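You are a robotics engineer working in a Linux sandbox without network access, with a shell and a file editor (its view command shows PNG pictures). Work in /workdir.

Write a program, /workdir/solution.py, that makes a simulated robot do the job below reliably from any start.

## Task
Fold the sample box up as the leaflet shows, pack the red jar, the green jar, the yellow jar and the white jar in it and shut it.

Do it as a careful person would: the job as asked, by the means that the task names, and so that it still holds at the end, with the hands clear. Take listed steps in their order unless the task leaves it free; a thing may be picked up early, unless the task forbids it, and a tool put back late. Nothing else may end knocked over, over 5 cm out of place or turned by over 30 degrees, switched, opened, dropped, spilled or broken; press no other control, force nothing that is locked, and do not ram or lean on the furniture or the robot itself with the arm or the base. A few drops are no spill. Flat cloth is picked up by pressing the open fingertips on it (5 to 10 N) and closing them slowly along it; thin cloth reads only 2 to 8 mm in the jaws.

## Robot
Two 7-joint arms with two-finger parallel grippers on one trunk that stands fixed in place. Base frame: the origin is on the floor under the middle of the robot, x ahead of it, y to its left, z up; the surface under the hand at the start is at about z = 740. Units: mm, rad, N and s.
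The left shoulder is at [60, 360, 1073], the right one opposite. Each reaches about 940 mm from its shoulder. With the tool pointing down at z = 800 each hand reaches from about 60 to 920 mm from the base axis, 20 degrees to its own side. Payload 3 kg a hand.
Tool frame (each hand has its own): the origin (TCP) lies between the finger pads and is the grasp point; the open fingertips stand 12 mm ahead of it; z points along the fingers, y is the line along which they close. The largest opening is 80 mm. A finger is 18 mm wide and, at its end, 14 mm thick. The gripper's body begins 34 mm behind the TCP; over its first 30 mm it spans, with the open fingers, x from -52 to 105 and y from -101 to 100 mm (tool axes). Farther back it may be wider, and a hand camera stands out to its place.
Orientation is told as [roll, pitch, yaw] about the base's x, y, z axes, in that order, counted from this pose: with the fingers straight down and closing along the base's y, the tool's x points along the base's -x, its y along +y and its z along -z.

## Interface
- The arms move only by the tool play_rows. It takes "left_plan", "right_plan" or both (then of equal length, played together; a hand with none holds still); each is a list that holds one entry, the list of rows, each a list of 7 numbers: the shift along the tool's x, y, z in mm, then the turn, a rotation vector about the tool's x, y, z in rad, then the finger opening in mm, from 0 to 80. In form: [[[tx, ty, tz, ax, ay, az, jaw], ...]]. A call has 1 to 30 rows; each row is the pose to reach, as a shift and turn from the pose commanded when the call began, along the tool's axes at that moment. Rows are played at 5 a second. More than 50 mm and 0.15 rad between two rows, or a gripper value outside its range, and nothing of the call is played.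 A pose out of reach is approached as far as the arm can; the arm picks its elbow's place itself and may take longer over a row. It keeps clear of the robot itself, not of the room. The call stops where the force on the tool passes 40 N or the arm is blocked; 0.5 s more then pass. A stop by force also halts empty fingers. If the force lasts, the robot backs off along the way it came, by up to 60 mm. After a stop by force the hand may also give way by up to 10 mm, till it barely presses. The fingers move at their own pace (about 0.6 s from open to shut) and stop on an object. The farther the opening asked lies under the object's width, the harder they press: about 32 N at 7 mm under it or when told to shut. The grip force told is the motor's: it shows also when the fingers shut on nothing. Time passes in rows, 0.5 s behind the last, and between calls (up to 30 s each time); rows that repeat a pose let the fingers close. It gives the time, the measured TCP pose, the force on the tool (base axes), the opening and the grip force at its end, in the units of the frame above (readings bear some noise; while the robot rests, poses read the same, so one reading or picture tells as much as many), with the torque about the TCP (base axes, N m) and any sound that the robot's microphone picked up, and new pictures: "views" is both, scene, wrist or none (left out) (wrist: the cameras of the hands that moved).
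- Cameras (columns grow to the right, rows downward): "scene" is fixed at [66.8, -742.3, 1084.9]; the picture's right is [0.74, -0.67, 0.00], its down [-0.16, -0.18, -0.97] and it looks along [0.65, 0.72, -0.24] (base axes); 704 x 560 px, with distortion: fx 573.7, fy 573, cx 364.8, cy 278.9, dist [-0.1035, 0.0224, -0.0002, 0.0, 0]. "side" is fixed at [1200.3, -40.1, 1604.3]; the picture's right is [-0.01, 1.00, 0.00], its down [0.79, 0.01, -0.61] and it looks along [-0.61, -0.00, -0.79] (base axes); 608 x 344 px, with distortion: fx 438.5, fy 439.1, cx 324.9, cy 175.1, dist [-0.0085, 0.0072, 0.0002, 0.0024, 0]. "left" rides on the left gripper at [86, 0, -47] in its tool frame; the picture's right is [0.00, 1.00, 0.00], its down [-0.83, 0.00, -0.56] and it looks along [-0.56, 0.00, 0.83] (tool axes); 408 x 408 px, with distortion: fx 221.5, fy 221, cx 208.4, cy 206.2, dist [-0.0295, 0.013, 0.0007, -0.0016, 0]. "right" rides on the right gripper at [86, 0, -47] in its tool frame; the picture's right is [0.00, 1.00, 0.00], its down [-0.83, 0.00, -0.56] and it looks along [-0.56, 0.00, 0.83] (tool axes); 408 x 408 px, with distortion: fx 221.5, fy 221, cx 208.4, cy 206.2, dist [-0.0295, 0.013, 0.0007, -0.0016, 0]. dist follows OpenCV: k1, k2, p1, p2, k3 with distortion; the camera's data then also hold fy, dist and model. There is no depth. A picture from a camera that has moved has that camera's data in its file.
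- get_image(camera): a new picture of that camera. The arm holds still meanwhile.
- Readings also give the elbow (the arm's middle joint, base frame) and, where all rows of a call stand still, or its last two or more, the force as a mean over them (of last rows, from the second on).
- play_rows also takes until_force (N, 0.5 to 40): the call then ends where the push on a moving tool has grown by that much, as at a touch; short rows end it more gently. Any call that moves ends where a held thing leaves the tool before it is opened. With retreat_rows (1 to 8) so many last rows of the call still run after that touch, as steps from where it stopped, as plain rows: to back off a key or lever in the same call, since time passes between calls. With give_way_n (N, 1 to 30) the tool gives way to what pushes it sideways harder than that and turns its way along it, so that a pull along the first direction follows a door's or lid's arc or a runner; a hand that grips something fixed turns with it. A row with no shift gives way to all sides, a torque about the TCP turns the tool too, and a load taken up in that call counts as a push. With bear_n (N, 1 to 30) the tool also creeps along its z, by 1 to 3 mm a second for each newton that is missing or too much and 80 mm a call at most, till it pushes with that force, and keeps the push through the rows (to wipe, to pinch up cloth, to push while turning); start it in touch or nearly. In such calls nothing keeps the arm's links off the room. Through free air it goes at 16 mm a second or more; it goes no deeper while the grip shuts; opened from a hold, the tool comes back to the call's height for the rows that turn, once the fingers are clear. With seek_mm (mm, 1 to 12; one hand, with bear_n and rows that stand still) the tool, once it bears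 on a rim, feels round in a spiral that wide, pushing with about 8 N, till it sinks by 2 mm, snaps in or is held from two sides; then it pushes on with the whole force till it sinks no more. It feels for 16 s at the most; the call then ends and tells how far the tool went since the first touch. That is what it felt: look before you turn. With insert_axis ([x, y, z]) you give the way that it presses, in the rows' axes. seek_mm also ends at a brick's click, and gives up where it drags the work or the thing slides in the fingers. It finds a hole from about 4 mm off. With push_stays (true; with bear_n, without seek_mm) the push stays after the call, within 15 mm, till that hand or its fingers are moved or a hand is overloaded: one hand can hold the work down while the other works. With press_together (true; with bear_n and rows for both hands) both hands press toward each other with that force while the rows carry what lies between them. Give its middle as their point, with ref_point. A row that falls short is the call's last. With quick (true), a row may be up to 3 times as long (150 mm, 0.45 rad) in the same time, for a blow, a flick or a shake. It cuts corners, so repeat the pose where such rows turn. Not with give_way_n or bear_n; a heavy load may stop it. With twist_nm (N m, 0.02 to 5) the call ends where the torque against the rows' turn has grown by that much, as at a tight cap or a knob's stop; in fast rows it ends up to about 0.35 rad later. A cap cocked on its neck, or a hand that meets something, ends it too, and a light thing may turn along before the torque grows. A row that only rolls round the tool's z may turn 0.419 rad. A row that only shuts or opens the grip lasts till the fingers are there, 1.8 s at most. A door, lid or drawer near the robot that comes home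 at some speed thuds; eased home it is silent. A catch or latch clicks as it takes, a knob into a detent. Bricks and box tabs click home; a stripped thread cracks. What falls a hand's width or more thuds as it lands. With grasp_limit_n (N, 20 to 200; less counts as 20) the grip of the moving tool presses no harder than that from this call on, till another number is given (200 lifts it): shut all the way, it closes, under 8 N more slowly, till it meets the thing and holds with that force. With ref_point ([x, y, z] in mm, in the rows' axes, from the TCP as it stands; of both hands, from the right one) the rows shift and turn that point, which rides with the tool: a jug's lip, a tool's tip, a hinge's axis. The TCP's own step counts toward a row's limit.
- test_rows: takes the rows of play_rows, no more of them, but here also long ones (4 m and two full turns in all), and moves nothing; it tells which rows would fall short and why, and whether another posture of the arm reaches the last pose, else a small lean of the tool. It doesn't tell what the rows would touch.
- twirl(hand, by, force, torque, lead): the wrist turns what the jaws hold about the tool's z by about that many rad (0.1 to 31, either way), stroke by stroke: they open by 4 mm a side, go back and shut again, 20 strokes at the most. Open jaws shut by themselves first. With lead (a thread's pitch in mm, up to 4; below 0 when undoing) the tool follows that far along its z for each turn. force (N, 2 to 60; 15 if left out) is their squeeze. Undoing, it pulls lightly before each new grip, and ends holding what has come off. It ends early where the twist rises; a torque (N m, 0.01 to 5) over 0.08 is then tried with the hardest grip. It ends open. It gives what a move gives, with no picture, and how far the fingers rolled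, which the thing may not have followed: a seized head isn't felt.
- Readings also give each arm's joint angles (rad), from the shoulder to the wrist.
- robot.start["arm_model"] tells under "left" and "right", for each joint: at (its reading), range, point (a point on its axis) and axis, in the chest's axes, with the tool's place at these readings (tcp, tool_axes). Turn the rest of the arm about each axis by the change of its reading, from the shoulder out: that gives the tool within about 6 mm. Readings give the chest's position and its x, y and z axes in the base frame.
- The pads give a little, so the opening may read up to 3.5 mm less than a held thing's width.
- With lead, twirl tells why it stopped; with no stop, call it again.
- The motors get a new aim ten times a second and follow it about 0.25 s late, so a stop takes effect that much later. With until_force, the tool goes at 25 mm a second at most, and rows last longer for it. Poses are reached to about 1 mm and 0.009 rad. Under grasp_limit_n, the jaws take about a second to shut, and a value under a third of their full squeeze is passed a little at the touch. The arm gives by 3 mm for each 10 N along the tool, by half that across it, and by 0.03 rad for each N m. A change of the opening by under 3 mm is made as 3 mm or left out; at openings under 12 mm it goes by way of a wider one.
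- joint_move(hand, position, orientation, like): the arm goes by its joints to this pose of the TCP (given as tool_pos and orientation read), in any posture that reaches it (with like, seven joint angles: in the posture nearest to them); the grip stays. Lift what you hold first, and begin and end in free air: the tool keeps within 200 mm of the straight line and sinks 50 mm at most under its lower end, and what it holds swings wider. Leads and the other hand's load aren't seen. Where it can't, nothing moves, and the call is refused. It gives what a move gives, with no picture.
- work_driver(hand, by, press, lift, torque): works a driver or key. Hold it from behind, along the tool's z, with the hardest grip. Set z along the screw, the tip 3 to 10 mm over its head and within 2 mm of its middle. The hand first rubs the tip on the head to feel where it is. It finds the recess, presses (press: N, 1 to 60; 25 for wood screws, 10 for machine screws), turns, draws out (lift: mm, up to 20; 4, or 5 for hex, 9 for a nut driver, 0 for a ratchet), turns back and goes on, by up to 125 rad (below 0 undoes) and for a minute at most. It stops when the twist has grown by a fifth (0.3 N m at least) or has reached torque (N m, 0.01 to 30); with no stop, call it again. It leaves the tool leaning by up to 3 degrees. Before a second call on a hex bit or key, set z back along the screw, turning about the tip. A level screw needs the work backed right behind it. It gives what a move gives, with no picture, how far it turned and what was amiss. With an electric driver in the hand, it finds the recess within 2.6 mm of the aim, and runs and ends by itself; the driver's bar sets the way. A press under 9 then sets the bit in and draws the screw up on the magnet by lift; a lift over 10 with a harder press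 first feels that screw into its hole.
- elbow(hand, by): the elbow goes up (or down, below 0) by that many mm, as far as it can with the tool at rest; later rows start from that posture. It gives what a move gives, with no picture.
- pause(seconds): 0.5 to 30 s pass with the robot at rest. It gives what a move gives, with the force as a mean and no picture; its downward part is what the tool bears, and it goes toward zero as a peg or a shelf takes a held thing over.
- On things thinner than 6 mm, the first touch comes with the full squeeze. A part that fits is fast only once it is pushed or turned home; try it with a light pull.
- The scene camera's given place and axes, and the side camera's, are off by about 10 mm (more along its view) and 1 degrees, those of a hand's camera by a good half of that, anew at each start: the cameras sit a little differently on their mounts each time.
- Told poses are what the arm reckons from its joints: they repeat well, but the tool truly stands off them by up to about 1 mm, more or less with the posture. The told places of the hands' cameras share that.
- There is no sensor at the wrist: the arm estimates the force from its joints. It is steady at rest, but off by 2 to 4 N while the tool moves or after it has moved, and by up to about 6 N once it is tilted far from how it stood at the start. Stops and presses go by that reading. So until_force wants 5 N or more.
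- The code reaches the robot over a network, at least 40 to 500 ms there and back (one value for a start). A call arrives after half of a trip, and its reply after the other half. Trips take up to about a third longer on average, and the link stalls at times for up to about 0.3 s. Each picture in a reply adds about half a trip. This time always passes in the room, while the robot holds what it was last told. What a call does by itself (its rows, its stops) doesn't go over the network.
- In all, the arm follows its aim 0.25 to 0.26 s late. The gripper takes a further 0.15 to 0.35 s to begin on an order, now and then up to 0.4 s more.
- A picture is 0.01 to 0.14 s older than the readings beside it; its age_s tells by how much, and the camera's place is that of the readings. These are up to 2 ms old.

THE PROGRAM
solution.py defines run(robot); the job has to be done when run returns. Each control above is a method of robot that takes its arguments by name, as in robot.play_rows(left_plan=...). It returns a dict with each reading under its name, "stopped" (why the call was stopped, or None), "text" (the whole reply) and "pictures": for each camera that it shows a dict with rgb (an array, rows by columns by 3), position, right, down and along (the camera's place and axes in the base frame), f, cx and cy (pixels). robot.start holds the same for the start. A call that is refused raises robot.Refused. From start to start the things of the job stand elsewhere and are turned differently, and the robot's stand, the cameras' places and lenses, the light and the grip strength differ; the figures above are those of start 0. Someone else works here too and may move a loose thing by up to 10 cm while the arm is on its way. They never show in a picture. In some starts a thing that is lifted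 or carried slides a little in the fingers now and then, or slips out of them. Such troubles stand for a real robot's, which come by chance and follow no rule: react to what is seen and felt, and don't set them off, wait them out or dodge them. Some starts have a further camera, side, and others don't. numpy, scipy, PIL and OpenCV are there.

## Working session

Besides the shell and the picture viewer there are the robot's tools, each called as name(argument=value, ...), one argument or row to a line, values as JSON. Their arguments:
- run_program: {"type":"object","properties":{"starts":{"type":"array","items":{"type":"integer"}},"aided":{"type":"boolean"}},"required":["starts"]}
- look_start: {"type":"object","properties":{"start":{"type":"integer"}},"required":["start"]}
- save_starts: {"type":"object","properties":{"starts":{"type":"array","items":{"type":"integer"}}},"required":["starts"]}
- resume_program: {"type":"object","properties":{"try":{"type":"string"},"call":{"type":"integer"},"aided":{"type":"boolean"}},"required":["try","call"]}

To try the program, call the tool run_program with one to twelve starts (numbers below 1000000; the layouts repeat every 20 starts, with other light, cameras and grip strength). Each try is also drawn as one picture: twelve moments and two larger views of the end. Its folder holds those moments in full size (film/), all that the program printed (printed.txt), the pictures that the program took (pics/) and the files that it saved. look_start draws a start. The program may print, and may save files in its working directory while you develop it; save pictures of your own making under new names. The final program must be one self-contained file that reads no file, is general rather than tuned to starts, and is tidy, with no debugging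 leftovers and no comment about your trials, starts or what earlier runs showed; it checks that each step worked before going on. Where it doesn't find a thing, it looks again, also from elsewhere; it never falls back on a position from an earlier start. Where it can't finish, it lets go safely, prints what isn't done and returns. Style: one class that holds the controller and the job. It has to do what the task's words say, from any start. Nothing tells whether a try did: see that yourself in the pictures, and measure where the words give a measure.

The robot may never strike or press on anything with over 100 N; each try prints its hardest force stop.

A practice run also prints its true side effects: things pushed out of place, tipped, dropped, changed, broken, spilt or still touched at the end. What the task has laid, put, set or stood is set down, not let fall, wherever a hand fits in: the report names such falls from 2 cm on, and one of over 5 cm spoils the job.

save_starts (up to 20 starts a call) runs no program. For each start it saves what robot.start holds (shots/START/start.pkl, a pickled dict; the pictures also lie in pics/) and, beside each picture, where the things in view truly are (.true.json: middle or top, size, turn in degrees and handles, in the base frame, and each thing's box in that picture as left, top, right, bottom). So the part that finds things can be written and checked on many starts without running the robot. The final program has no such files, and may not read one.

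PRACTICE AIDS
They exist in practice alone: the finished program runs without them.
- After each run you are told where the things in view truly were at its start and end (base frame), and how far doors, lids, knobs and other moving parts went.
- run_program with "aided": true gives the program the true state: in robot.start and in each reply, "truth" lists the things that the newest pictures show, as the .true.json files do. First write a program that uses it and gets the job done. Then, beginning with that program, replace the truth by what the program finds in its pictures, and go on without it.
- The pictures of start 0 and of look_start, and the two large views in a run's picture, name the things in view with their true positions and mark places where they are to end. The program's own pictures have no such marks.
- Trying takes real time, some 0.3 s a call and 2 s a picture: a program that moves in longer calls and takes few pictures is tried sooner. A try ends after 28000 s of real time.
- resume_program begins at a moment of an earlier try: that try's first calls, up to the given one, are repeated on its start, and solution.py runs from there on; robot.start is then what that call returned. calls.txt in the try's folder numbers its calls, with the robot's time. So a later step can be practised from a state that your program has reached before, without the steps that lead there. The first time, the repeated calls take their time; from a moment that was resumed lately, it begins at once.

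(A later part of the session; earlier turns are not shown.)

```bash
cd /workdir && wc -l src/*.py && cat src/a_head.py && cat dev/mk dev/G
```

```text
  102 src/a_head.py
  174 src/b_arm.py
  297 src/c_eye.py
  500 src/d_job.py
   66 src/z_dev.py
 1139 total
"""Fold the sample box up, pack the four jars in it and shut it.

Most places are given in the box's own frame: the origin lies on the table under the middle of the
box's base, Y points toward the lid, Z up, and X toward the near side (the one facing the robot).
"""
import itertools
import re

import cv2
import numpy as np
from scipy.optimize import least_squares
from scipy.spatial.transform import Rotation

TABLE = 740.0                       # height of the table top
CARD = 3.0                          # thickness of the card
WALL = 56.0                         # height of the rolled front wall
JAR_RADIUS, JAR_HEIGHT = 19.5, 30.0
JARS = ('red', 'green', 'yellow', 'white')
HANDS = ('left', 'right')
SHOULDER = {'left': np.array([60.0, 360.0]), 'right': np.array([60.0, -360.0])}
X, Y, Z = np.eye(3)


def vec(*values):
    return np.array(values, float)


def turn(axis, degrees):
    return Rotation.from_rotvec(np.radians(degrees) * np.asarray(axis, float)).as_matrix()


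def lean(toward_x, toward_y):
    """Tips the wrist over the fingertips by so many degrees toward +X and +Y."""
    return Rotation.from_rotvec(np.radians([-toward_y, toward_x, 0])).as_matrix()


def swing(outward, degrees):
    """For a panel that lay along `outward`: the way it points at this angle, and its outer face's normal."""
    a = np.radians(degrees)
    return outward * np.cos(a) + Z * np.sin(a), outward * np.sin(a) - Z * np.cos(a)


# Tool orientations with the fingers down, named by the side on which the hand's camera sits.
NEAR = np.diag([1.0, -1.0, -1.0])
BACK = turn(Z, 90) @ NEAR
FRONT = turn(Z, -90) @ NEAR
NEUTRAL = np.diag([-1.0, 1.0, -1.0])        # what the robot tells as orientation [0, 0, 0]
TIP = vec(0, 0, 12)                         # the fingertips' middle in the tool frame
CAMERA = vec(86, 0, -47)                    # the hand camera's place in the tool frame


def blank():
    """The flat blank: panel -> (parent, point on the crease, way from the crease to the free edge, outline)."""
    def both_sides(half):
        return half + [(-x, y) for x, y in reversed(half)]
    panels = {
        'base': (None, None, None, both_sides([(86.5, -76.5), (86.5, 76.5)])),
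        'front': ('base', (0, -76.5), -Y, both_sides([(87, -76.5), (87, -130)])),
        'top': ('front', (0, -130), -Y, both_sides([(84.5, -130), (84.5, -136.5)])),
        'inner': ('top', (0, -136.5), -Y, both_sides([(84.2, -136.5), (80.7, -187.7)])),
        'back': ('base', (0, 76.5), Y, both_sides([(87, 76.5), (87, 129.5)])),
        'lid': ('back', (0, 129.5), Y, both_sides([(83, 129.5), (83, 272.5)])),
        'flap': ('lid', (0, 272.5), Y, both_sides([(77.7, 272.5), (65.7, 317.2)])),
    }
    for name, s in (('near', 1), ('far', -1)):
        def mirror(outline, t=1):
            return [(s * x, t * y) for x, y in outline]
        ear = [(89.5, 73.2), (137.8, 73.2), (137.8, 113.6), (127.8, 133.1), (89.5, 133.1)]
        wing = [(82, 135.5), (96, 140.5), (108, 152), (117.6, 166.2), (127.2, 185.5), (127.2, 248.7), (82, 266)]
        panels[name + ' side'] = ('base', (s * 86.5, 0), s * X, mirror([(86.5, -73.2), (139.8, -73.2), (139.8, 73.2), (86.5, 73.2)]))
        panels[name + ' front ear'] = (name + ' side', (0, -73.2), -Y, mirror(ear, -1))
        panels[name + ' back ear'] = (name + ' side', (0, 73.2), Y, mirror(ear))
        panels[name + ' wing'] = ('lid', (s * 82, 0), s * X, mirror(wing))
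        panels[name + ' tab'] = ('inner', (0, -187.7), -Y, mirror([(31, -187.7), (31, -190.7), (65, -190.7), (65, -187.7)]))
    return panels


PANELS = blank()


class BoxPacker:
    """Drives both arms, keeps track of the box and the jars through the hand cameras, and does the job."""

    CELL = 4.0      # grain of the table's map

    def __init__(self, robot):
        self.robot = robot
        self.reading = dict(robot.start)
        self.aim = {hand: self.measured(hand) for hand in HANDS}
        self.jaw = {hand: float(np.clip(self.reading[hand + '_gripper_width'], 0, 80)) for hand in HANDS}
        self.clicks = 0
        self.carried = None                                 # the jar in the left hand
        self.mount = {hand: np.zeros(6) for hand in HANDS}  # each camera's shift and turn off its told place
        self.table_warmth = {}
        self.cells = np.stack(np.meshgrid(np.arange(200, 1000, self.CELL), np.arange(-700, 700, self.CELL), indexing='ij'), -1)
        self.bare = np.zeros(self.cells.shape[:2], bool)    # where the table's top has been seen
        self.rim = self.rims()
        self.pose = vec(550, -120, 180)                     # the box's x, y and yaw; only a place to begin looking
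        self.angles = dict.fromkeys(PANELS, 0.0)
        self.jars = {}
        self.views = []

#!/bin/bash
# mk [final] | mk FIRST LAST [state.pkl]
cd /workdir; cat src/a_head.py src/b_arm.py src/c_eye.py src/d_job.py > solution.py
[ "$1" = final ] && exit
cat src/z_dev.py >> solution.py
[ -n "$1" ] && echo "FIRST,LAST=$1,$2" >> solution.py
[ -n "$3" ] && python3 -c "
import base64,zlib,sys; print('STATE=%r'%base64.b64encode(zlib.compress(open('$3','rb').read())))" >> solution.py
python3 -c "import ast;ast.parse(open('solution.py').read())"
#!/bin/bash
# G [run number] : logs of the last run
n=${1:-$(ls /workdir/runs | tail -1 | cut -d_ -f1)}
for d in /workdir/runs/${n}_*${2}; do echo "## $(basename $d)"; cat $d/log.txt; grep -A12 Traceback $d/printed.txt; done
```

```bash
cd /workdir && cat src/b_arm.py src/z_dev.py
```

```text
    # ------------------------------------------------------------------ moving the arms

    def note(self, reply):
        self.reading.update(reply)
        self.clicks += str(reply.get('heard')).count('click')
        return reply

    def measured(self, hand):
        orientation = Rotation.from_euler('xyz', self.reading[hand + '_orientation']).as_matrix() @ NEUTRAL
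        return vec(*self.reading[hand + '_tool_pos']), orientation

    def to_base(self, point, pose=None):
        pose = self.pose if pose is None else pose
        return vec(pose[0], pose[1], TABLE) + turn(Z, pose[2]) @ point

    def to_box(self, point, pose=None):
        pose = self.pose if pose is None else pose
        return (point - vec(pose[0], pose[1], TABLE)) @ turn(Z, pose[2])

    def at(self, point, tool, part=TIP, jaw=None, pose=None):
        """The waypoint that puts a part of the tool (tool axes) on a point of the box's frame."""
        pose = self.pose if pose is None else pose
        return self.to_base(vec(*point) - tool @ part, pose), turn(Z, pose[2]) @ tool, jaw

    def aimed(self, hand, part):
        position, orientation = self.aim[hand]
        return self.to_box(position + orientation @ part)

    def shifted(self, hand, shift, jaw=None):
        position, orientation = self.aim[hand]
        return position + turn(Z, self.pose[2]) @ vec(*shift), orientation, jaw

    @staticmethod
    def foot(tool, jaw=0, toward=0 * X):
        """The fingertips' lowest edge or corner; of those on the side `toward`, if that is given."""
        corners = np.array([(9 * a, (jaw / 2 + 14) * b, 12) for a in (-1, 1) for b in (-1, 1)])
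        merit = corners @ tool.T @ (3 * toward - Z)
        return corners[merit > merit.max() - 0.3].mean(axis=0)

    def rows_for(self, ways, step):
        """Cuts the hands' waypoints into equally many poses, none farther apart than a row may be."""
        poses = {hand: [(*self.aim[hand], self.jaw[hand])] for hand in ways}
        for i in range(max(map(len, ways.values()))):
            legs = {}
            for hand, way in ways.items():
                (p0, r0, j0), (p1, r1, j1) = poses[hand][-1], way[min(i, len(way) - 1)]
                legs[hand] = (p0, r0, j0, p1 - p0, Rotation.from_matrix(r0.T @ r1).as_rotvec(), 0 if j1 is None else j1 - j0)
            count = int(max(max(np.linalg.norm(leg[3]) / step, np.linalg.norm(leg[4]) / 0.14) for leg in legs.values())) + 1
            for hand, (p0, r0, j0, shift, twist, opening) in legs.items():
                for f in np.arange(1, count + 1) / count:
                    poses[hand].append((p0 + f * shift, r0 @ Rotation.from_rotvec(f * twist).as_matrix(), j0 + f * opening))
        return {hand: way[1:] for hand, way in poses.items()}

    def move(self, ways, step=40, rest=0, **options):
        """Moves the hands through their waypoints. Tells whether a touch (until_force) ended the move."""
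        poses = self.rows_for({hand: way if isinstance(way, list) else [way] for hand, way in ways.items()}, step)
        poses = {hand: way + way[-1:] * rest for hand, way in poses.items()}
        total, done = len(next(iter(poses.values()))), 0
        while done < total:
            batch = {hand: way[done:done + 30] for hand, way in poses.items()}
            plans = {}
            for hand, way in batch.items():
                position, orientation = self.aim[hand]
                plans[hand + '_plan'] = [[[*((p - position) @ orientation).tolist(),
                                           *Rotation.from_matrix(orientation.T @ r).as_rotvec().tolist(),
                                           float(np.clip(jaw, 0, 80))] for p, r, jaw in way]]
            stopped = self.note(self.robot.play_rows(views='none', **plans, **options))['stopped'] or ''
            row = re.search(r'row (\d+)', stopped)
            played = min(int(row.group(1)) if row else 30, total - done)
            for hand, way in batch.items():
                before = way[played - 2][0] if played > 1 else self.aim[hand][0]
                position, orientation, self.jaw[hand] = way[played - 1]
                if "row's line" in stopped:
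                    leg = position - before
                    position = before + leg * np.clip((self.measured(hand)[0] - before) @ leg / max(leg @ leg, 1e-9), -3, 1)
                elif stopped or 'bear_n' in options:
                    position, orientation = self.measured(hand)
                self.aim[hand] = (position, orientation)
            done += played
            if 'held thing' in stopped:
                if self.carried:
                    name, self.carried = self.carried, None
                    raise RuntimeError(f'the {name} jar slipped from the fingers')
            elif 'passed its limit' in stopped or 'blocked' in stopped:
                raise RuntimeError('a hand ran into something')
            elif stopped:
                return True
        return False

    def go(self, hand, way, **options):
        return self.move({hand: way}, **options)

    def grip(self, hand, jaw):
        self.go(hand, (*self.aim[hand], jaw), rest=3)
        return self.reading[hand + '_gripper_width']

    def wait(self, seconds):
        self.note(self.robot.pause(seconds=seconds))

    def touch(self, hand, end, force=6):
        """Creeps toward a waypoint. Tells whether something pushed back, and kept doing so at a second try."""
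        first = None
        for _ in range(6):
            if not self.go(hand, end, step=1.2, until_force=force):
                return False
            here, left = self.aim[hand][0], end[0] - self.aim[hand][0]
            pushed_back = -vec(*self.reading[hand + '_wrist_force']) @ left / max(np.linalg.norm(left), 1e-6)
            if pushed_back > force or (first is not None and np.linalg.norm(here - first) < 1.5):
                return True
            first = here
        return True

    def take_posture(self, hand, waypoint, wrist=None):
        """Goes by the joints to a waypoint high over the table, with the elbow upright."""
        position, orientation, _ = waypoint
        sign = -1 if hand == 'left' else 1
        out = (position - 207 * orientation[:, 2])[:2] - SHOULDER[hand]
        heading = np.arctan2(out[1], out[0])
        roll = (heading - np.arctan2(-orientation[1, 0], -orientation[0, 0]) + np.pi) % (2 * np.pi) - np.pi
        shoulder, elbow = (np.interp(np.linalg.norm(out), (300, 550, 750), a) for a in ((-0.6, 0.1, 0.8), (2.8, 2.2, 1.2)))
        like = [sign * heading, shoulder, 0, elbow, *(wrist or (0, np.pi - shoulder - elbow, sign * roll))]
        self.note(self.robot.joint_move(hand=hand, position=position.tolist(), like=[float(q) for q in like],
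                                        orientation=Rotation.from_matrix(orientation @ NEUTRAL).as_euler('xyz').tolist()))
        self.aim[hand] = (position, orientation)

    def rise(self, height):
        """Lifts both hands straight up till their fingertips are at least so high over the table."""
        ways = {}
        for hand in HANDS:
            if np.linalg.norm(self.measured(hand)[0] - self.aim[hand][0]) > 3:
                self.aim[hand] = self.measured(hand)
            missing = height - self.aimed(hand, TIP)[2]
            if missing > 2:
                ways[hand] = [self.shifted(hand, Z * min(missing, 15)), self.shifted(hand, Z * missing)]
        if ways:
            self.move(ways, step=30)
        for hand in ways:
            if np.linalg.norm(self.measured(hand)[0] - self.aim[hand][0]) > 2:
                self.aim[hand] = self.measured(hand)

    def within_reach(self, hand, point, tool):
        """The tool's orientation, leaned toward the arm's shoulder if the point lies too far out for it."""
        home = self.to_box(vec(*SHOULDER[hand], TABLE)) - (point - 219 * tool[:, 2]) * (1, 1, 0)
        distance = np.linalg.norm(home[:2])
        return lean(*home[:2] / distance * np.clip((distance - 772) / 3.5, 0, 30)) @ tool

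    def hold(self, hand, point, tool, jaw, force):
        """Presses the fingertips on a point of the box and leaves them pressing."""
        point, foot = vec(*point), self.foot(tool, jaw)
        self.go(hand, [self.at(point + Z * up, tool, foot, jaw) for up in (70, 25)])
        self.check_unmoved(hand)
        self.go(hand, self.at(point + Z * 5, tool, foot), step=20)
        self.go(hand, self.at(point - Z * 6, tool, foot), step=1.2, until_force=5)
        self.go(hand, self.shifted(hand, -1.5 * Z), step=0.5)
        self.go(hand, self.shifted(hand, 0 * Z), rest=4, bear_n=force, push_stays=True,
                insert_axis=(-self.aim[hand][1][2]).tolist())
        if abs(self.aimed(hand, foot)[2] - point[2]) > 8:
            raise RuntimeError('the box is not under the holding hand')

    def let_go(self):
        """Frees both hands from whatever they are at."""
        for hand in HANDS:
            try:
                self.aim[hand] = self.measured(hand)
                if hand == 'left' and self.carried:
                    self.set_down(self.jars[self.carried], self.aim[hand][1])
                elif self.reading[hand + '_gripper_force'] > 15 and self.reading[hand + '_gripper_width'] > 1:
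                    self.grip(hand, min(self.reading[hand + '_gripper_width'] + 25, 80))
                position, orientation = self.aim[hand]
                self.go(hand, (position - 45 * orientation[:, 2] + 10 * Z, orientation, None), step=10)
            except (RuntimeError, self.robot.Refused) as trouble:
                print('while letting go:', trouble)
        self.carried = None



# ---- development only
import pickle, traceback
SHORT = {'left side':'far side','right side':'near side','left front ear':'far front ear','right front ear':'near front ear','left back ear':'far back ear','right back ear':'near back ear','front wall':'front','wall top':'top','inner wall':'inner','back wall':'back','lid':'lid','left lid wing':'far wing','right lid wing':'near wing','lid flap':'flap'}
def ab(n): return ''.join(w[0] for w in n.split()) if ' ' in n else n[:3]
def fm(v,n=1): return '('+','.join(f'{x+0:.{n}f}' for x in v)+')'
class Spy:
    def __init__(s, robot, dev): s.r=robot; s.dev=dev; s.start=robot.start; s.Refused=robot.Refused; s.n=0
    def __getattr__(s, k):
        def f(**kw):
            s.n+=1; r=getattr(s.r,k)(**kw); d=s.dev
            for t in r.get('truth') or []: d.T[t['name']]=t; d.Tn[t['name']]=s.n
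            st=r.get('stopped')
            who='<'.join(f.name for f in traceback.extract_stack()[-2:-7:-1] if f.name not in('move','go','<lambda>','run'))
            open('trace.txt','a').write(f"{s.n} {r.get('t')} {k} {who} "+' '.join(f"{h[0].upper()}{fm(d.to_box(np.array(r[h+'_tool_pos'])))}F{fm(np.array(r[h+'_wrist_force'])@turn(Z,d.pose[2]),0)}w{r[h+'_gripper_width']:.0f}q{r[h+'_joint angles'][2]:.1f}" for h in HANDS if h+'_tool_pos' in r)+f" {(st or '')[:90]} {r.get('heard') or ''}\n")
            if st and 'changed' not in st: d.log('  stop',who,st[:100])
            if r.get('heard'): d.log('  heard',r['heard'])
            return r
        return f
class Dev(BoxPacker):
    def __init__(s, robot):
        s.T={}; s.Tn={}; s.q=None; super().__init__(Spy(robot,s))
    def log(s,*a): open('log.txt','a').write(f"[{s.robot.n} {s.reading.get('t',0):.0f}s] "+' '.join(map(str,a))+'\n')
    def fit(s,*a,**k): s.q=super().fit(*a,**k); return s.q
    def move(s,ways,**k):
        r=super().move(ways,**k)
        for h in ways:
            e=s.measured(h)[0]-s.aim[h][0]
            if np.linalg.norm(e)>8: s.log('  SHORT',h,fm(e,0),traceback.extract_stack()[-3].name,traceback.extract_stack()[-3].lineno)
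        return r
    def report(s,tag,creases=()):
        o=f'{tag} q{s.q:.2f} {fm(s.pose,0)}'; b=s.T.get('sample box')
        if b: o+=f" err{fm((s.pose[:2]-b['centre'][:2])@turn(Z,s.pose[2])[:2,:2])}y{(s.pose[2]-b['yaw']+180)%360-180:.1f}"+(f" tilt{b['tilt']}" if b['tilt'] else '')
        for k,v in SHORT.items():
            t=s.T.get('sample box '+k,{}).get('now')
            if v in creases or (t is not None and s.Tn['sample box '+k]>=s.robot.n-1 and abs(t-s.angles[v])>7): o+=f" {ab(v)}={s.angles[v]:.0f}"+(f"/{t:.0f}" if t is not None else '')
        s.log(o)
        pickle.dump({k:getattr(s,k) for k in KEEP},open(f'state_{s.robot.n:03d}.pkl','wb'))
    def jarlog(s):
        s.log('  jars',*[f"{n[0]}{fm(p-s.T[n+' jar']['centre'][:2],0) if n+' jar' in s.T else fm(p,0)}" for n,p in s.jars.items()])
    def survey(s):
        try: super().survey()
        finally:
            s.report('survey'); e,d=s.free_table(); s.log('  mount',*[fm(m) for m in s.mount.values()],'edge',e,'depth',fm(d[40:230:20],0)); s.jarlog()
    def look(s,*g,**k):
        try: super().look(*g,**k)
        finally: s.report('look',[c for x in g for c in x])
    def slide(s,t): s.log('  slide',fm(t,0)); super().slide(t)
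    def set_down(s,p,*a,**k): s.log('  set',s.carried,fm(p,0)); super().set_down(p,*a,**k)
    def pick_up(s,n):
        r=super().pick_up(n); s.jarlog(); return r
    def let_go(s):
        import sys; s.log('  TROUBLE',sys.exc_info()[1]); super().let_go()
    def steps(s):
        for what,act,m,done in list(super().steps())[FIRST:LAST]:
            def a(n,what=what,act=act): s.log('==',what,n or ''); act(n)
            yield what,a,m,done
KEEP=('clicks','mount','table_warmth','bare','pose','angles','jars')
FIRST,LAST,STATE=0,99,None
def run(robot):
    d=Dev(robot)
    if STATE:
        import base64,zlib
        for k,v in pickle.loads(zlib.decompress(base64.b64decode(STATE))).items(): setattr(d,k,v)
    d.run(); d.log('end')
```

```bash
cd /workdir && cat src/c_eye.py
```

```text
    # ------------------------------------------------------------------ pictures

    def photos(self, hands=HANDS):
        return [self.develop(hand, self.note(self.robot.get_image(camera=hand))['pictures'][hand]) for hand in hands]

    def develop(self, hand, picture):
        """Prepares a hand camera's picture: how much warmer than the blue table each pixel is."""
        rgb = cv2.GaussianBlur(picture['rgb'].astype(np.float32), (0, 0), 0.7)
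        light = rgb.sum(axis=2) + 15
        warmth = (rgb[..., 0] - rgb[..., 2]) / light
        level = self.table_warmth.get(hand, np.percentile(warmth, 15))
        alike = warmth[np.abs(warmth - level) < 0.03]
        if alike.size > 10000:
            level = np.median(alike)
        self.table_warmth.setdefault(hand, level)
        tint = warmth - level
        greenish = (rgb[..., 1] - (rgb[..., 0] + rgb[..., 2]) / 2) / light
        lit = light > 110
        return {'hand': hand, 'origin': vec(*picture['position']),
                'axes': np.column_stack([picture[k] for k in ('right', 'down', 'along')]),
                'focal': vec(picture['f'], picture.get('fy', picture['f'])),
                'centre': vec(picture['cx'], picture['cy']), 'dist': picture.get('dist', [0] * 5),
                'tint': tint, 'light': light, 'greenish': greenish,
                'table': lit & (tint < 0.04) & (greenish < 0.04),
                'card': lit & (tint > 0.13) & (np.abs(greenish) < 0.045)}

    def project(self, view, points, mount=None):
        """Pixels of points in the base frame, and whether they lie ahead of the camera."""
        mount = self.mount[view['hand']] if mount is None else mount
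        q = ((points - view['origin']) @ view['axes'] - mount[:3]) @ Rotation.from_rotvec(np.radians(mount[3:])).as_matrix()
        depth = np.maximum(q[..., 2], 20)
        x, y = q[..., 0] / depth, q[..., 1] / depth
        k1, k2, p1, p2, k3 = view['dist']
        r = np.minimum(x * x + y * y, 2.2)
        g = 1 + k1 * r + k2 * r ** 2 + k3 * r ** 3
        bent = np.stack([x * g + 2 * p1 * x * y + p2 * (r + 2 * x * x), y * g + p1 * (r + 2 * y * y) + 2 * p2 * x * y], -1)
        return bent * view['focal'] + view['centre'], q[..., 2] > 20

    @staticmethod
    def sample(image, pixels):
        pixels = pixels.astype(np.float32)
        return cv2.remap(image.astype(np.float32), pixels[..., 0], pixels[..., 1], cv2.INTER_LINEAR)

    def from_above(self, view, image, height, cells=None):
        """An image of the view, laid out on the table's map as if all it shows lay at this height."""
        cells = self.cells if cells is None else cells
        pixels, ahead = self.project(view, np.dstack([cells, np.full(cells.shape[:2], TABLE + height)]))
        return self.sample(image, pixels) * ahead

    # ------------------------------------------------------------------ the box's shape

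    @staticmethod
    def rims():
        """Points along each panel's outline, on both of its faces."""
        rims = {}
        for name, (_, _, _, outline) in PANELS.items():
            corners = np.array(outline, float)
            points, ways = [], []
            for a, b in zip(corners, np.roll(corners, -1, axis=0)):
                length = np.linalg.norm(b - a)
                for f in np.linspace(0, 1, int(length / 6) + 2)[:-1]:
                    points.append(a + f * (b - a))
                    ways.append((b - a) / length * (f > 0))
            flat = np.array([points, np.add(points, ways)])
            rims[name] = np.stack([np.dstack([flat, np.full(flat.shape[:2], z)]) for z in (1.2, CARD)])
        return rims

    def shape(self, pose, angles):
        """The rim points in the base frame: panel -> array [face, point or its neighbour, number, xyz]."""
        frames = {'base': (turn(Z, pose[2]), vec(pose[0], pose[1], TABLE))}
        for name, (parent, crease, outward, _) in PANELS.items():
            if parent:
                rotation, shift = frames[parent]
                fold, pivot = turn(np.cross(outward, Z), angles[name]), vec(*crease, CARD / 2)
                frames[name] = (rotation @ fold, shift + rotation @ (pivot - fold @ pivot))
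        return {name: self.rim[name] @ rotation.T + shift for name, (rotation, shift) in frames.items()}

    @staticmethod
    def paint(size, polygons):
        mask = np.zeros(size, np.uint8)
        for points in polygons:
            if len(points) > 2:
                cv2.fillConvexPoly(mask, cv2.convexHull(np.round(points * 16).astype(np.int32)), 1, shift=4)
        return mask

    def silhouette(self, view, shape, scale=1):
        seen = (self.project(view, points[:, 0].reshape(-1, 3)) for points in shape.values())
        return self.paint(tuple(scale * n for n in view['tint'].shape), [scale * pixels[ahead] for pixels, ahead in seen])

    def mismatch(self, views, pose, angles):
        """Pixels of bare table under the box's silhouette, less the pixels of card under it."""
        shape = self.shape(pose, angles)
        masks = [self.silhouette(view, shape) > 0 for view in views]
        return sum(int(v['table'][m].sum()) - int(v['card'][m].sum()) for v, m in zip(views, masks))

    def edges(self, view, shape, reach):
        """Pairs the silhouette's points with the card's edge against the table, up to `reach` pixels away.

        Gives (face, number) of each paired rim point, its outward direction in the picture, how far along
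        that direction the edge lies, and the number of points that could have been paired.
        """
        mask = self.silhouette(view, shape, 2)
        pixels, ahead = self.project(view, np.concatenate(list(shape.values()), axis=2))
        way = pixels[1, 1] - pixels[1, 0]
        length = np.linalg.norm(way, axis=1)
        number = np.tile(np.flatnonzero((length > 0.1) & ahead.all(axis=(0, 1))), 2)
        normal = way[number, ::-1] * (1, -1) / length[number, None] * np.repeat([1, -1], len(number) // 2)[:, None]
        face = ((pixels[1, 0, number] - pixels[0, 0, number]) * normal).sum(axis=1) > 0
        start = pixels[face.astype(int), 0, number]

        def across(image, offsets, scale=1):
            return self.sample(image, scale * (start[:, None] + normal[:, None] * np.asarray(offsets)[:, None]))
        cover = across(mask, [-3, -1, 1, 2.5, 4], 2)
        outer = (cover[:, :2].min(axis=1) > 0.5) & (cover[:, 2:].max(axis=1) < 0.5)
        offsets = np.arange(-reach - 2.5, reach + 3, 0.5)
        warm, card, table = (across(image, offsets) for image in (view['tint'] * view['light'], view['card'], view['table']))
        open_to_view = outer & ((card + table)[:, [0, -1]].min(axis=1) > 0.5)
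        excess = warm[:, 5:-5] - (warm[:, 1:-9] + warm[:, 9:-1]) / 2
        crossing = (excess[:, :-1] > 0) & (excess[:, 1:] <= 0) & (card[:, 1:-10] > 0.5) & (table[:, 10:-1] > 0.5)
        place = offsets[5:-6] + 0.5 * excess[:, :-1] / np.maximum(excess[:, :-1] - excess[:, 1:], 1e-6)
        place = np.where(crossing, place, np.inf)
        place = place[np.arange(len(place)), np.abs(place).argmin(axis=1)]
        good = outer & np.isfinite(place)
        found = ((start * normal).sum(axis=1) + place)[good]
        return (face[good].astype(int), number[good]), normal[good], found, int((open_to_view | good).sum())

    def fit(self, views, creases=(), calibrate=False, reaches=(6, 3, 3), within=1.5):
        """Fits the box's pose, the creases' angles and, if asked, the cameras' mounts to the card's edges.

        Gives the share of the visible silhouette that then lies on an edge.
        """
        def unpack(p):
            mounts = dict(zip(HANDS, p[-12:].reshape(2, 6))) if calibrate else self.mount
            return p[:3], {**self.angles, **dict(zip(creases, p[3:]))}, mounts

        def misses(p, pairs):
            pose, angles, mounts = unpack(p)
            points = np.concatenate(list(self.shape(pose, angles).values()), axis=2)[:, 0]
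            return np.concatenate([(self.project(view, points[which], mounts[view['hand']])[0] * normal).sum(axis=1) - found
                                   for view, (which, normal, found, _) in zip(views, pairs)])
        p = np.concatenate([self.pose, [self.angles[c] for c in creases]] + [self.mount[h] for h in HANDS if calibrate])
        prior, spread = p.copy(), np.array([30, 30, 10] + [4] * len(creases) + [8, 8, 8, 1, 1, 1] * 2 * calibrate)
        for reach in reaches:
            shape = self.shape(self.pose, self.angles)
            pairs = [self.edges(view, shape, reach) for view in views]
            p = least_squares(lambda q: np.concatenate([misses(q, pairs), 0.3 * (q - prior) / spread]), p,
                              loss='cauchy', f_scale=reach / 5, x_scale=spread, max_nfev=15).x
            self.pose, self.angles, self.mount = unpack(p)
        return (np.abs(misses(p, pairs)) < within).sum() / max(sum(pair[3] for pair in pairs), 60)

    def search(self, views):
        """Finds the box anywhere on the table by sliding and turning its shadow, as a camera casts it, over the map."""
        maps = [(self.from_above(v, v['card'], CARD) - self.from_above(v, v['table'], CARD)).astype(np.float32) for v in views]
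        best = (-np.inf, None)
        for yaw in range(0, 360, 3):
            shape, score = self.shape(vec(*self.pose[:2], yaw), self.angles), 0
            for view, image in zip(views, maps):
                eye, shadows = view['origin'], []
                for points in shape.values():
                    rays = points[:, 0].reshape(-1, 3) - eye
                    spots = eye + rays * (TABLE - eye[2]) / np.minimum(rays[:, 2:], -50)
                    shadows.append((spots[:, 1::-1] - self.pose[1::-1]) / self.CELL + 100)
                shadow = self.paint((201, 201), shadows)
                kernel = 2.0 * shadow - cv2.dilate(shadow, np.ones((7, 7), np.uint8))
                score = score + cv2.filter2D(image, -1, kernel.astype(np.float32), borderType=cv2.BORDER_CONSTANT)
            cell = np.unravel_index(score.argmax(), score.shape)
            best = max(best, (score[cell], (*self.cells[cell], yaw)))
        self.pose = vec(*best[1])

    def read_creases(self, views, creases):
        """Takes the angles of these creases that explain the views best; in doubt, those expected."""
        expected = tuple(self.angles[crease] for crease in creases)
        trials = itertools.product(np.arange(0, 111, 5 * len(creases)), repeat=len(creases))
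        best = min(itertools.chain([expected], trials), key=lambda trial: (
            self.mismatch(views, self.pose, {**self.angles, **dict(zip(creases, trial))})
            + 4 * np.abs(np.subtract(trial, expected)).sum()))
        self.angles.update(zip(creases, best))

    def check_unmoved(self, *hands):
        shape = self.shape(self.pose, self.angles)
        for view in self.photos(hands):
            under = cv2.erode(self.silhouette(view, shape), np.ones((11, 11), np.uint8)) > 0
            if view['table'][under].sum() > 0.03 * under.sum() + 300:
                raise RuntimeError('the box has been moved')

    # ------------------------------------------------------------------ the table and the jars

    def find_jar(self, name, view):
        """How well the roundest patch of the jar's colour matches its lid, and the patch's place."""
        tint, greenish, light = view['tint'], view['greenish'], view['light']
        ground = np.median(light[view['table'] | view['card']])
        colour = {'red': (greenish < -0.045) & (tint > 0.13),
                  'green': (greenish > 0.04) & (tint < 0.12),
                  'yellow': (greenish > 0.033) & (tint > 0.2) & (light > 0.75 * ground),
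                  'white': (np.abs(greenish) < 0.025) & (np.abs(tint - 0.085) < 0.04) & (light > 1.08 * ground)}[name]
        lid = np.pi * JAR_RADIUS ** 2
        _, _, sizes, middles = cv2.connectedComponentsWithStats((self.from_above(view, colour, JAR_HEIGHT) > 0.5).astype(np.uint8))
        around = np.stack(np.meshgrid(*[np.arange(-45, 46.0)] * 2, indexing='ij'), -1)
        disc = cv2.getStructuringElement(cv2.MORPH_ELLIPSE, (39, 39)).astype(np.float32)
        best = (0, None)
        for size, middle in zip(sizes[1:, cv2.CC_STAT_AREA] * self.CELL ** 2, middles[1:]):
            cells = self.cells[0, 0] + middle[::-1] * self.CELL + around
            if 0.6 * lid < size < 2.6 * lid and np.linalg.norm(cells[45, 45] - view['origin'][:2]) < 1.5 * (view['origin'][2] - TABLE):
                patch = self.from_above(view, colour * light, JAR_HEIGHT, cells)
                patch = np.minimum(patch / np.percentile(patch[patch > 0], 70), 1) ** 3
                score = cv2.filter2D(patch.astype(np.float32), -1, disc, borderType=cv2.BORDER_CONSTANT)
                match = score.max() / max(disc.sum(), patch.sum())
                if match > best[0]:
                    best = (match, cells[score > 0.99 * score.max()].mean(axis=0))
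        return best

    def map_table(self, views):
        """Notes where these views show bare table and where they show jars."""
        for view in views:
            close = np.linalg.norm(self.cells - view['origin'][:2], axis=2) < 2 * (view['origin'][2] - TABLE)
            self.bare |= close & (self.from_above(view, view['table'], 0) > 0.6)
        for name in JARS:
            match, place = max((self.find_jar(name, view) for view in views), key=lambda found: found[0])
            if match > 0.62:
                self.jars[name] = place

    def free_table(self):
        """The table's front edge, and for each y of the map how far out the table is free."""
        shape = self.shape(self.pose, dict.fromkeys(PANELS, 0.0))
        under_box = self.paint(self.bare.shape, [(points[0, 0, :, 1::-1] - self.cells[0, 0, ::-1]) / self.CELL for points in shape.values()])
        bare = cv2.morphologyEx(self.bare.astype(np.uint8), cv2.MORPH_OPEN, np.ones((3, 3), np.uint8))
        xs, ys = self.cells[:, 0, 0], self.cells[0, :, 1]
        edge = np.median(xs[bare.argmax(axis=0)][(np.abs(ys) < 450) & bare.any(axis=0)])
        free = bare | under_box
        for place in self.jars.values():
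            free |= np.linalg.norm(self.cells - place, axis=2) < 45
        blocked = (cv2.morphologyEx(free, cv2.MORPH_CLOSE, np.ones((9, 9), np.uint8)) == 0) & (xs[:, None] > edge + 220)
        blocked[-1] = True
        return edge, xs[blocked.argmax(axis=0)]

    # ------------------------------------------------------------------ looking

    def look_down(self, places, height=420):
        """Pictures straight down from over these places (hand -> x, y)."""
        tool = turn(Y, 34) @ NEUTRAL
        self.rise(200)
        self.move({hand: (vec(*place, TABLE + height) - tool @ CAMERA, tool, 80) for hand, place in places.items()}, rest=1)
        return self.photos(places)

    def perch(self, height, swivel=0):
        """Takes the hands over the box's two ends, from where their cameras face each other, and takes pictures."""
        self.rise(height)
        if self.aim['left'][1][2, 2] > -0.6:
            self.rise(280)
            self.take_posture('left', self.at((0, -150, 280), FRONT))
        square = np.clip(180 - self.pose[2], -45, 45) if swivel else 0
        ways = {'left': self.at((0.7 * swivel, -130, height), turn(Z, square + swivel) @ FRONT, jaw=80),
                'right': self.at((0.7 * swivel, 245, height), turn(Z, square - swivel) @ BACK, jaw=80)}
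        self.move(ways, rest=1)
        for hand in HANDS:
            if abs(self.reading[hand + '_joint angles'][2]) > 0.45:
                self.take_posture(hand, ways[hand])
        return self.photos()

    def find_box(self):
        """Looks for the box from high above, from one place after another till its outline fits."""
        for x, y in ((540, -200), (470, -330), (620, -100)):
            views = self.look_down({'left': (x + 20, y + 460), 'right': (x, y)})
            for _ in range(2):
                self.search(views)
            if self.fit(views, reaches=(12, 7, 4), within=5) > 0.5:
                return views
        raise RuntimeError('the box is not to be seen')

    def survey(self):
        """Finds the flat blank, uses it to calibrate the hand cameras, and maps the table."""
        views = self.find_box()
        for swivel in (150, 80, 0):
            views += self.perch(140, swivel)
        if self.fit(views, calibrate=True, reaches=(16, 10, 6, 3, 3)) < 0.75:
            self.mount = {hand: np.zeros(6) for hand in HANDS}
            raise RuntimeError('the pictures of the blank do not agree')
        self.map_table(views)
        self.views = views[-2:]
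        self.fit(self.views)

    def look(self, *groups, height=140):
        """Measures the box's pose and the angles in each group of creases anew."""
        for lost in (False, True, True):
            if lost:
                self.map_table(self.find_box())
            self.views = self.perch(height)
            expected = self.pose, dict(self.angles)
            self.fit(self.views, reaches=(14, 6))
            for group in groups:
                self.read_creases(self.views, group)
            if self.fit(self.views, [crease for group in groups for crease in group]) > 0.6:
                self.map_table(self.views)
                return
            self.pose, self.angles = expected
        raise RuntimeError('the box does not look as it should')
```

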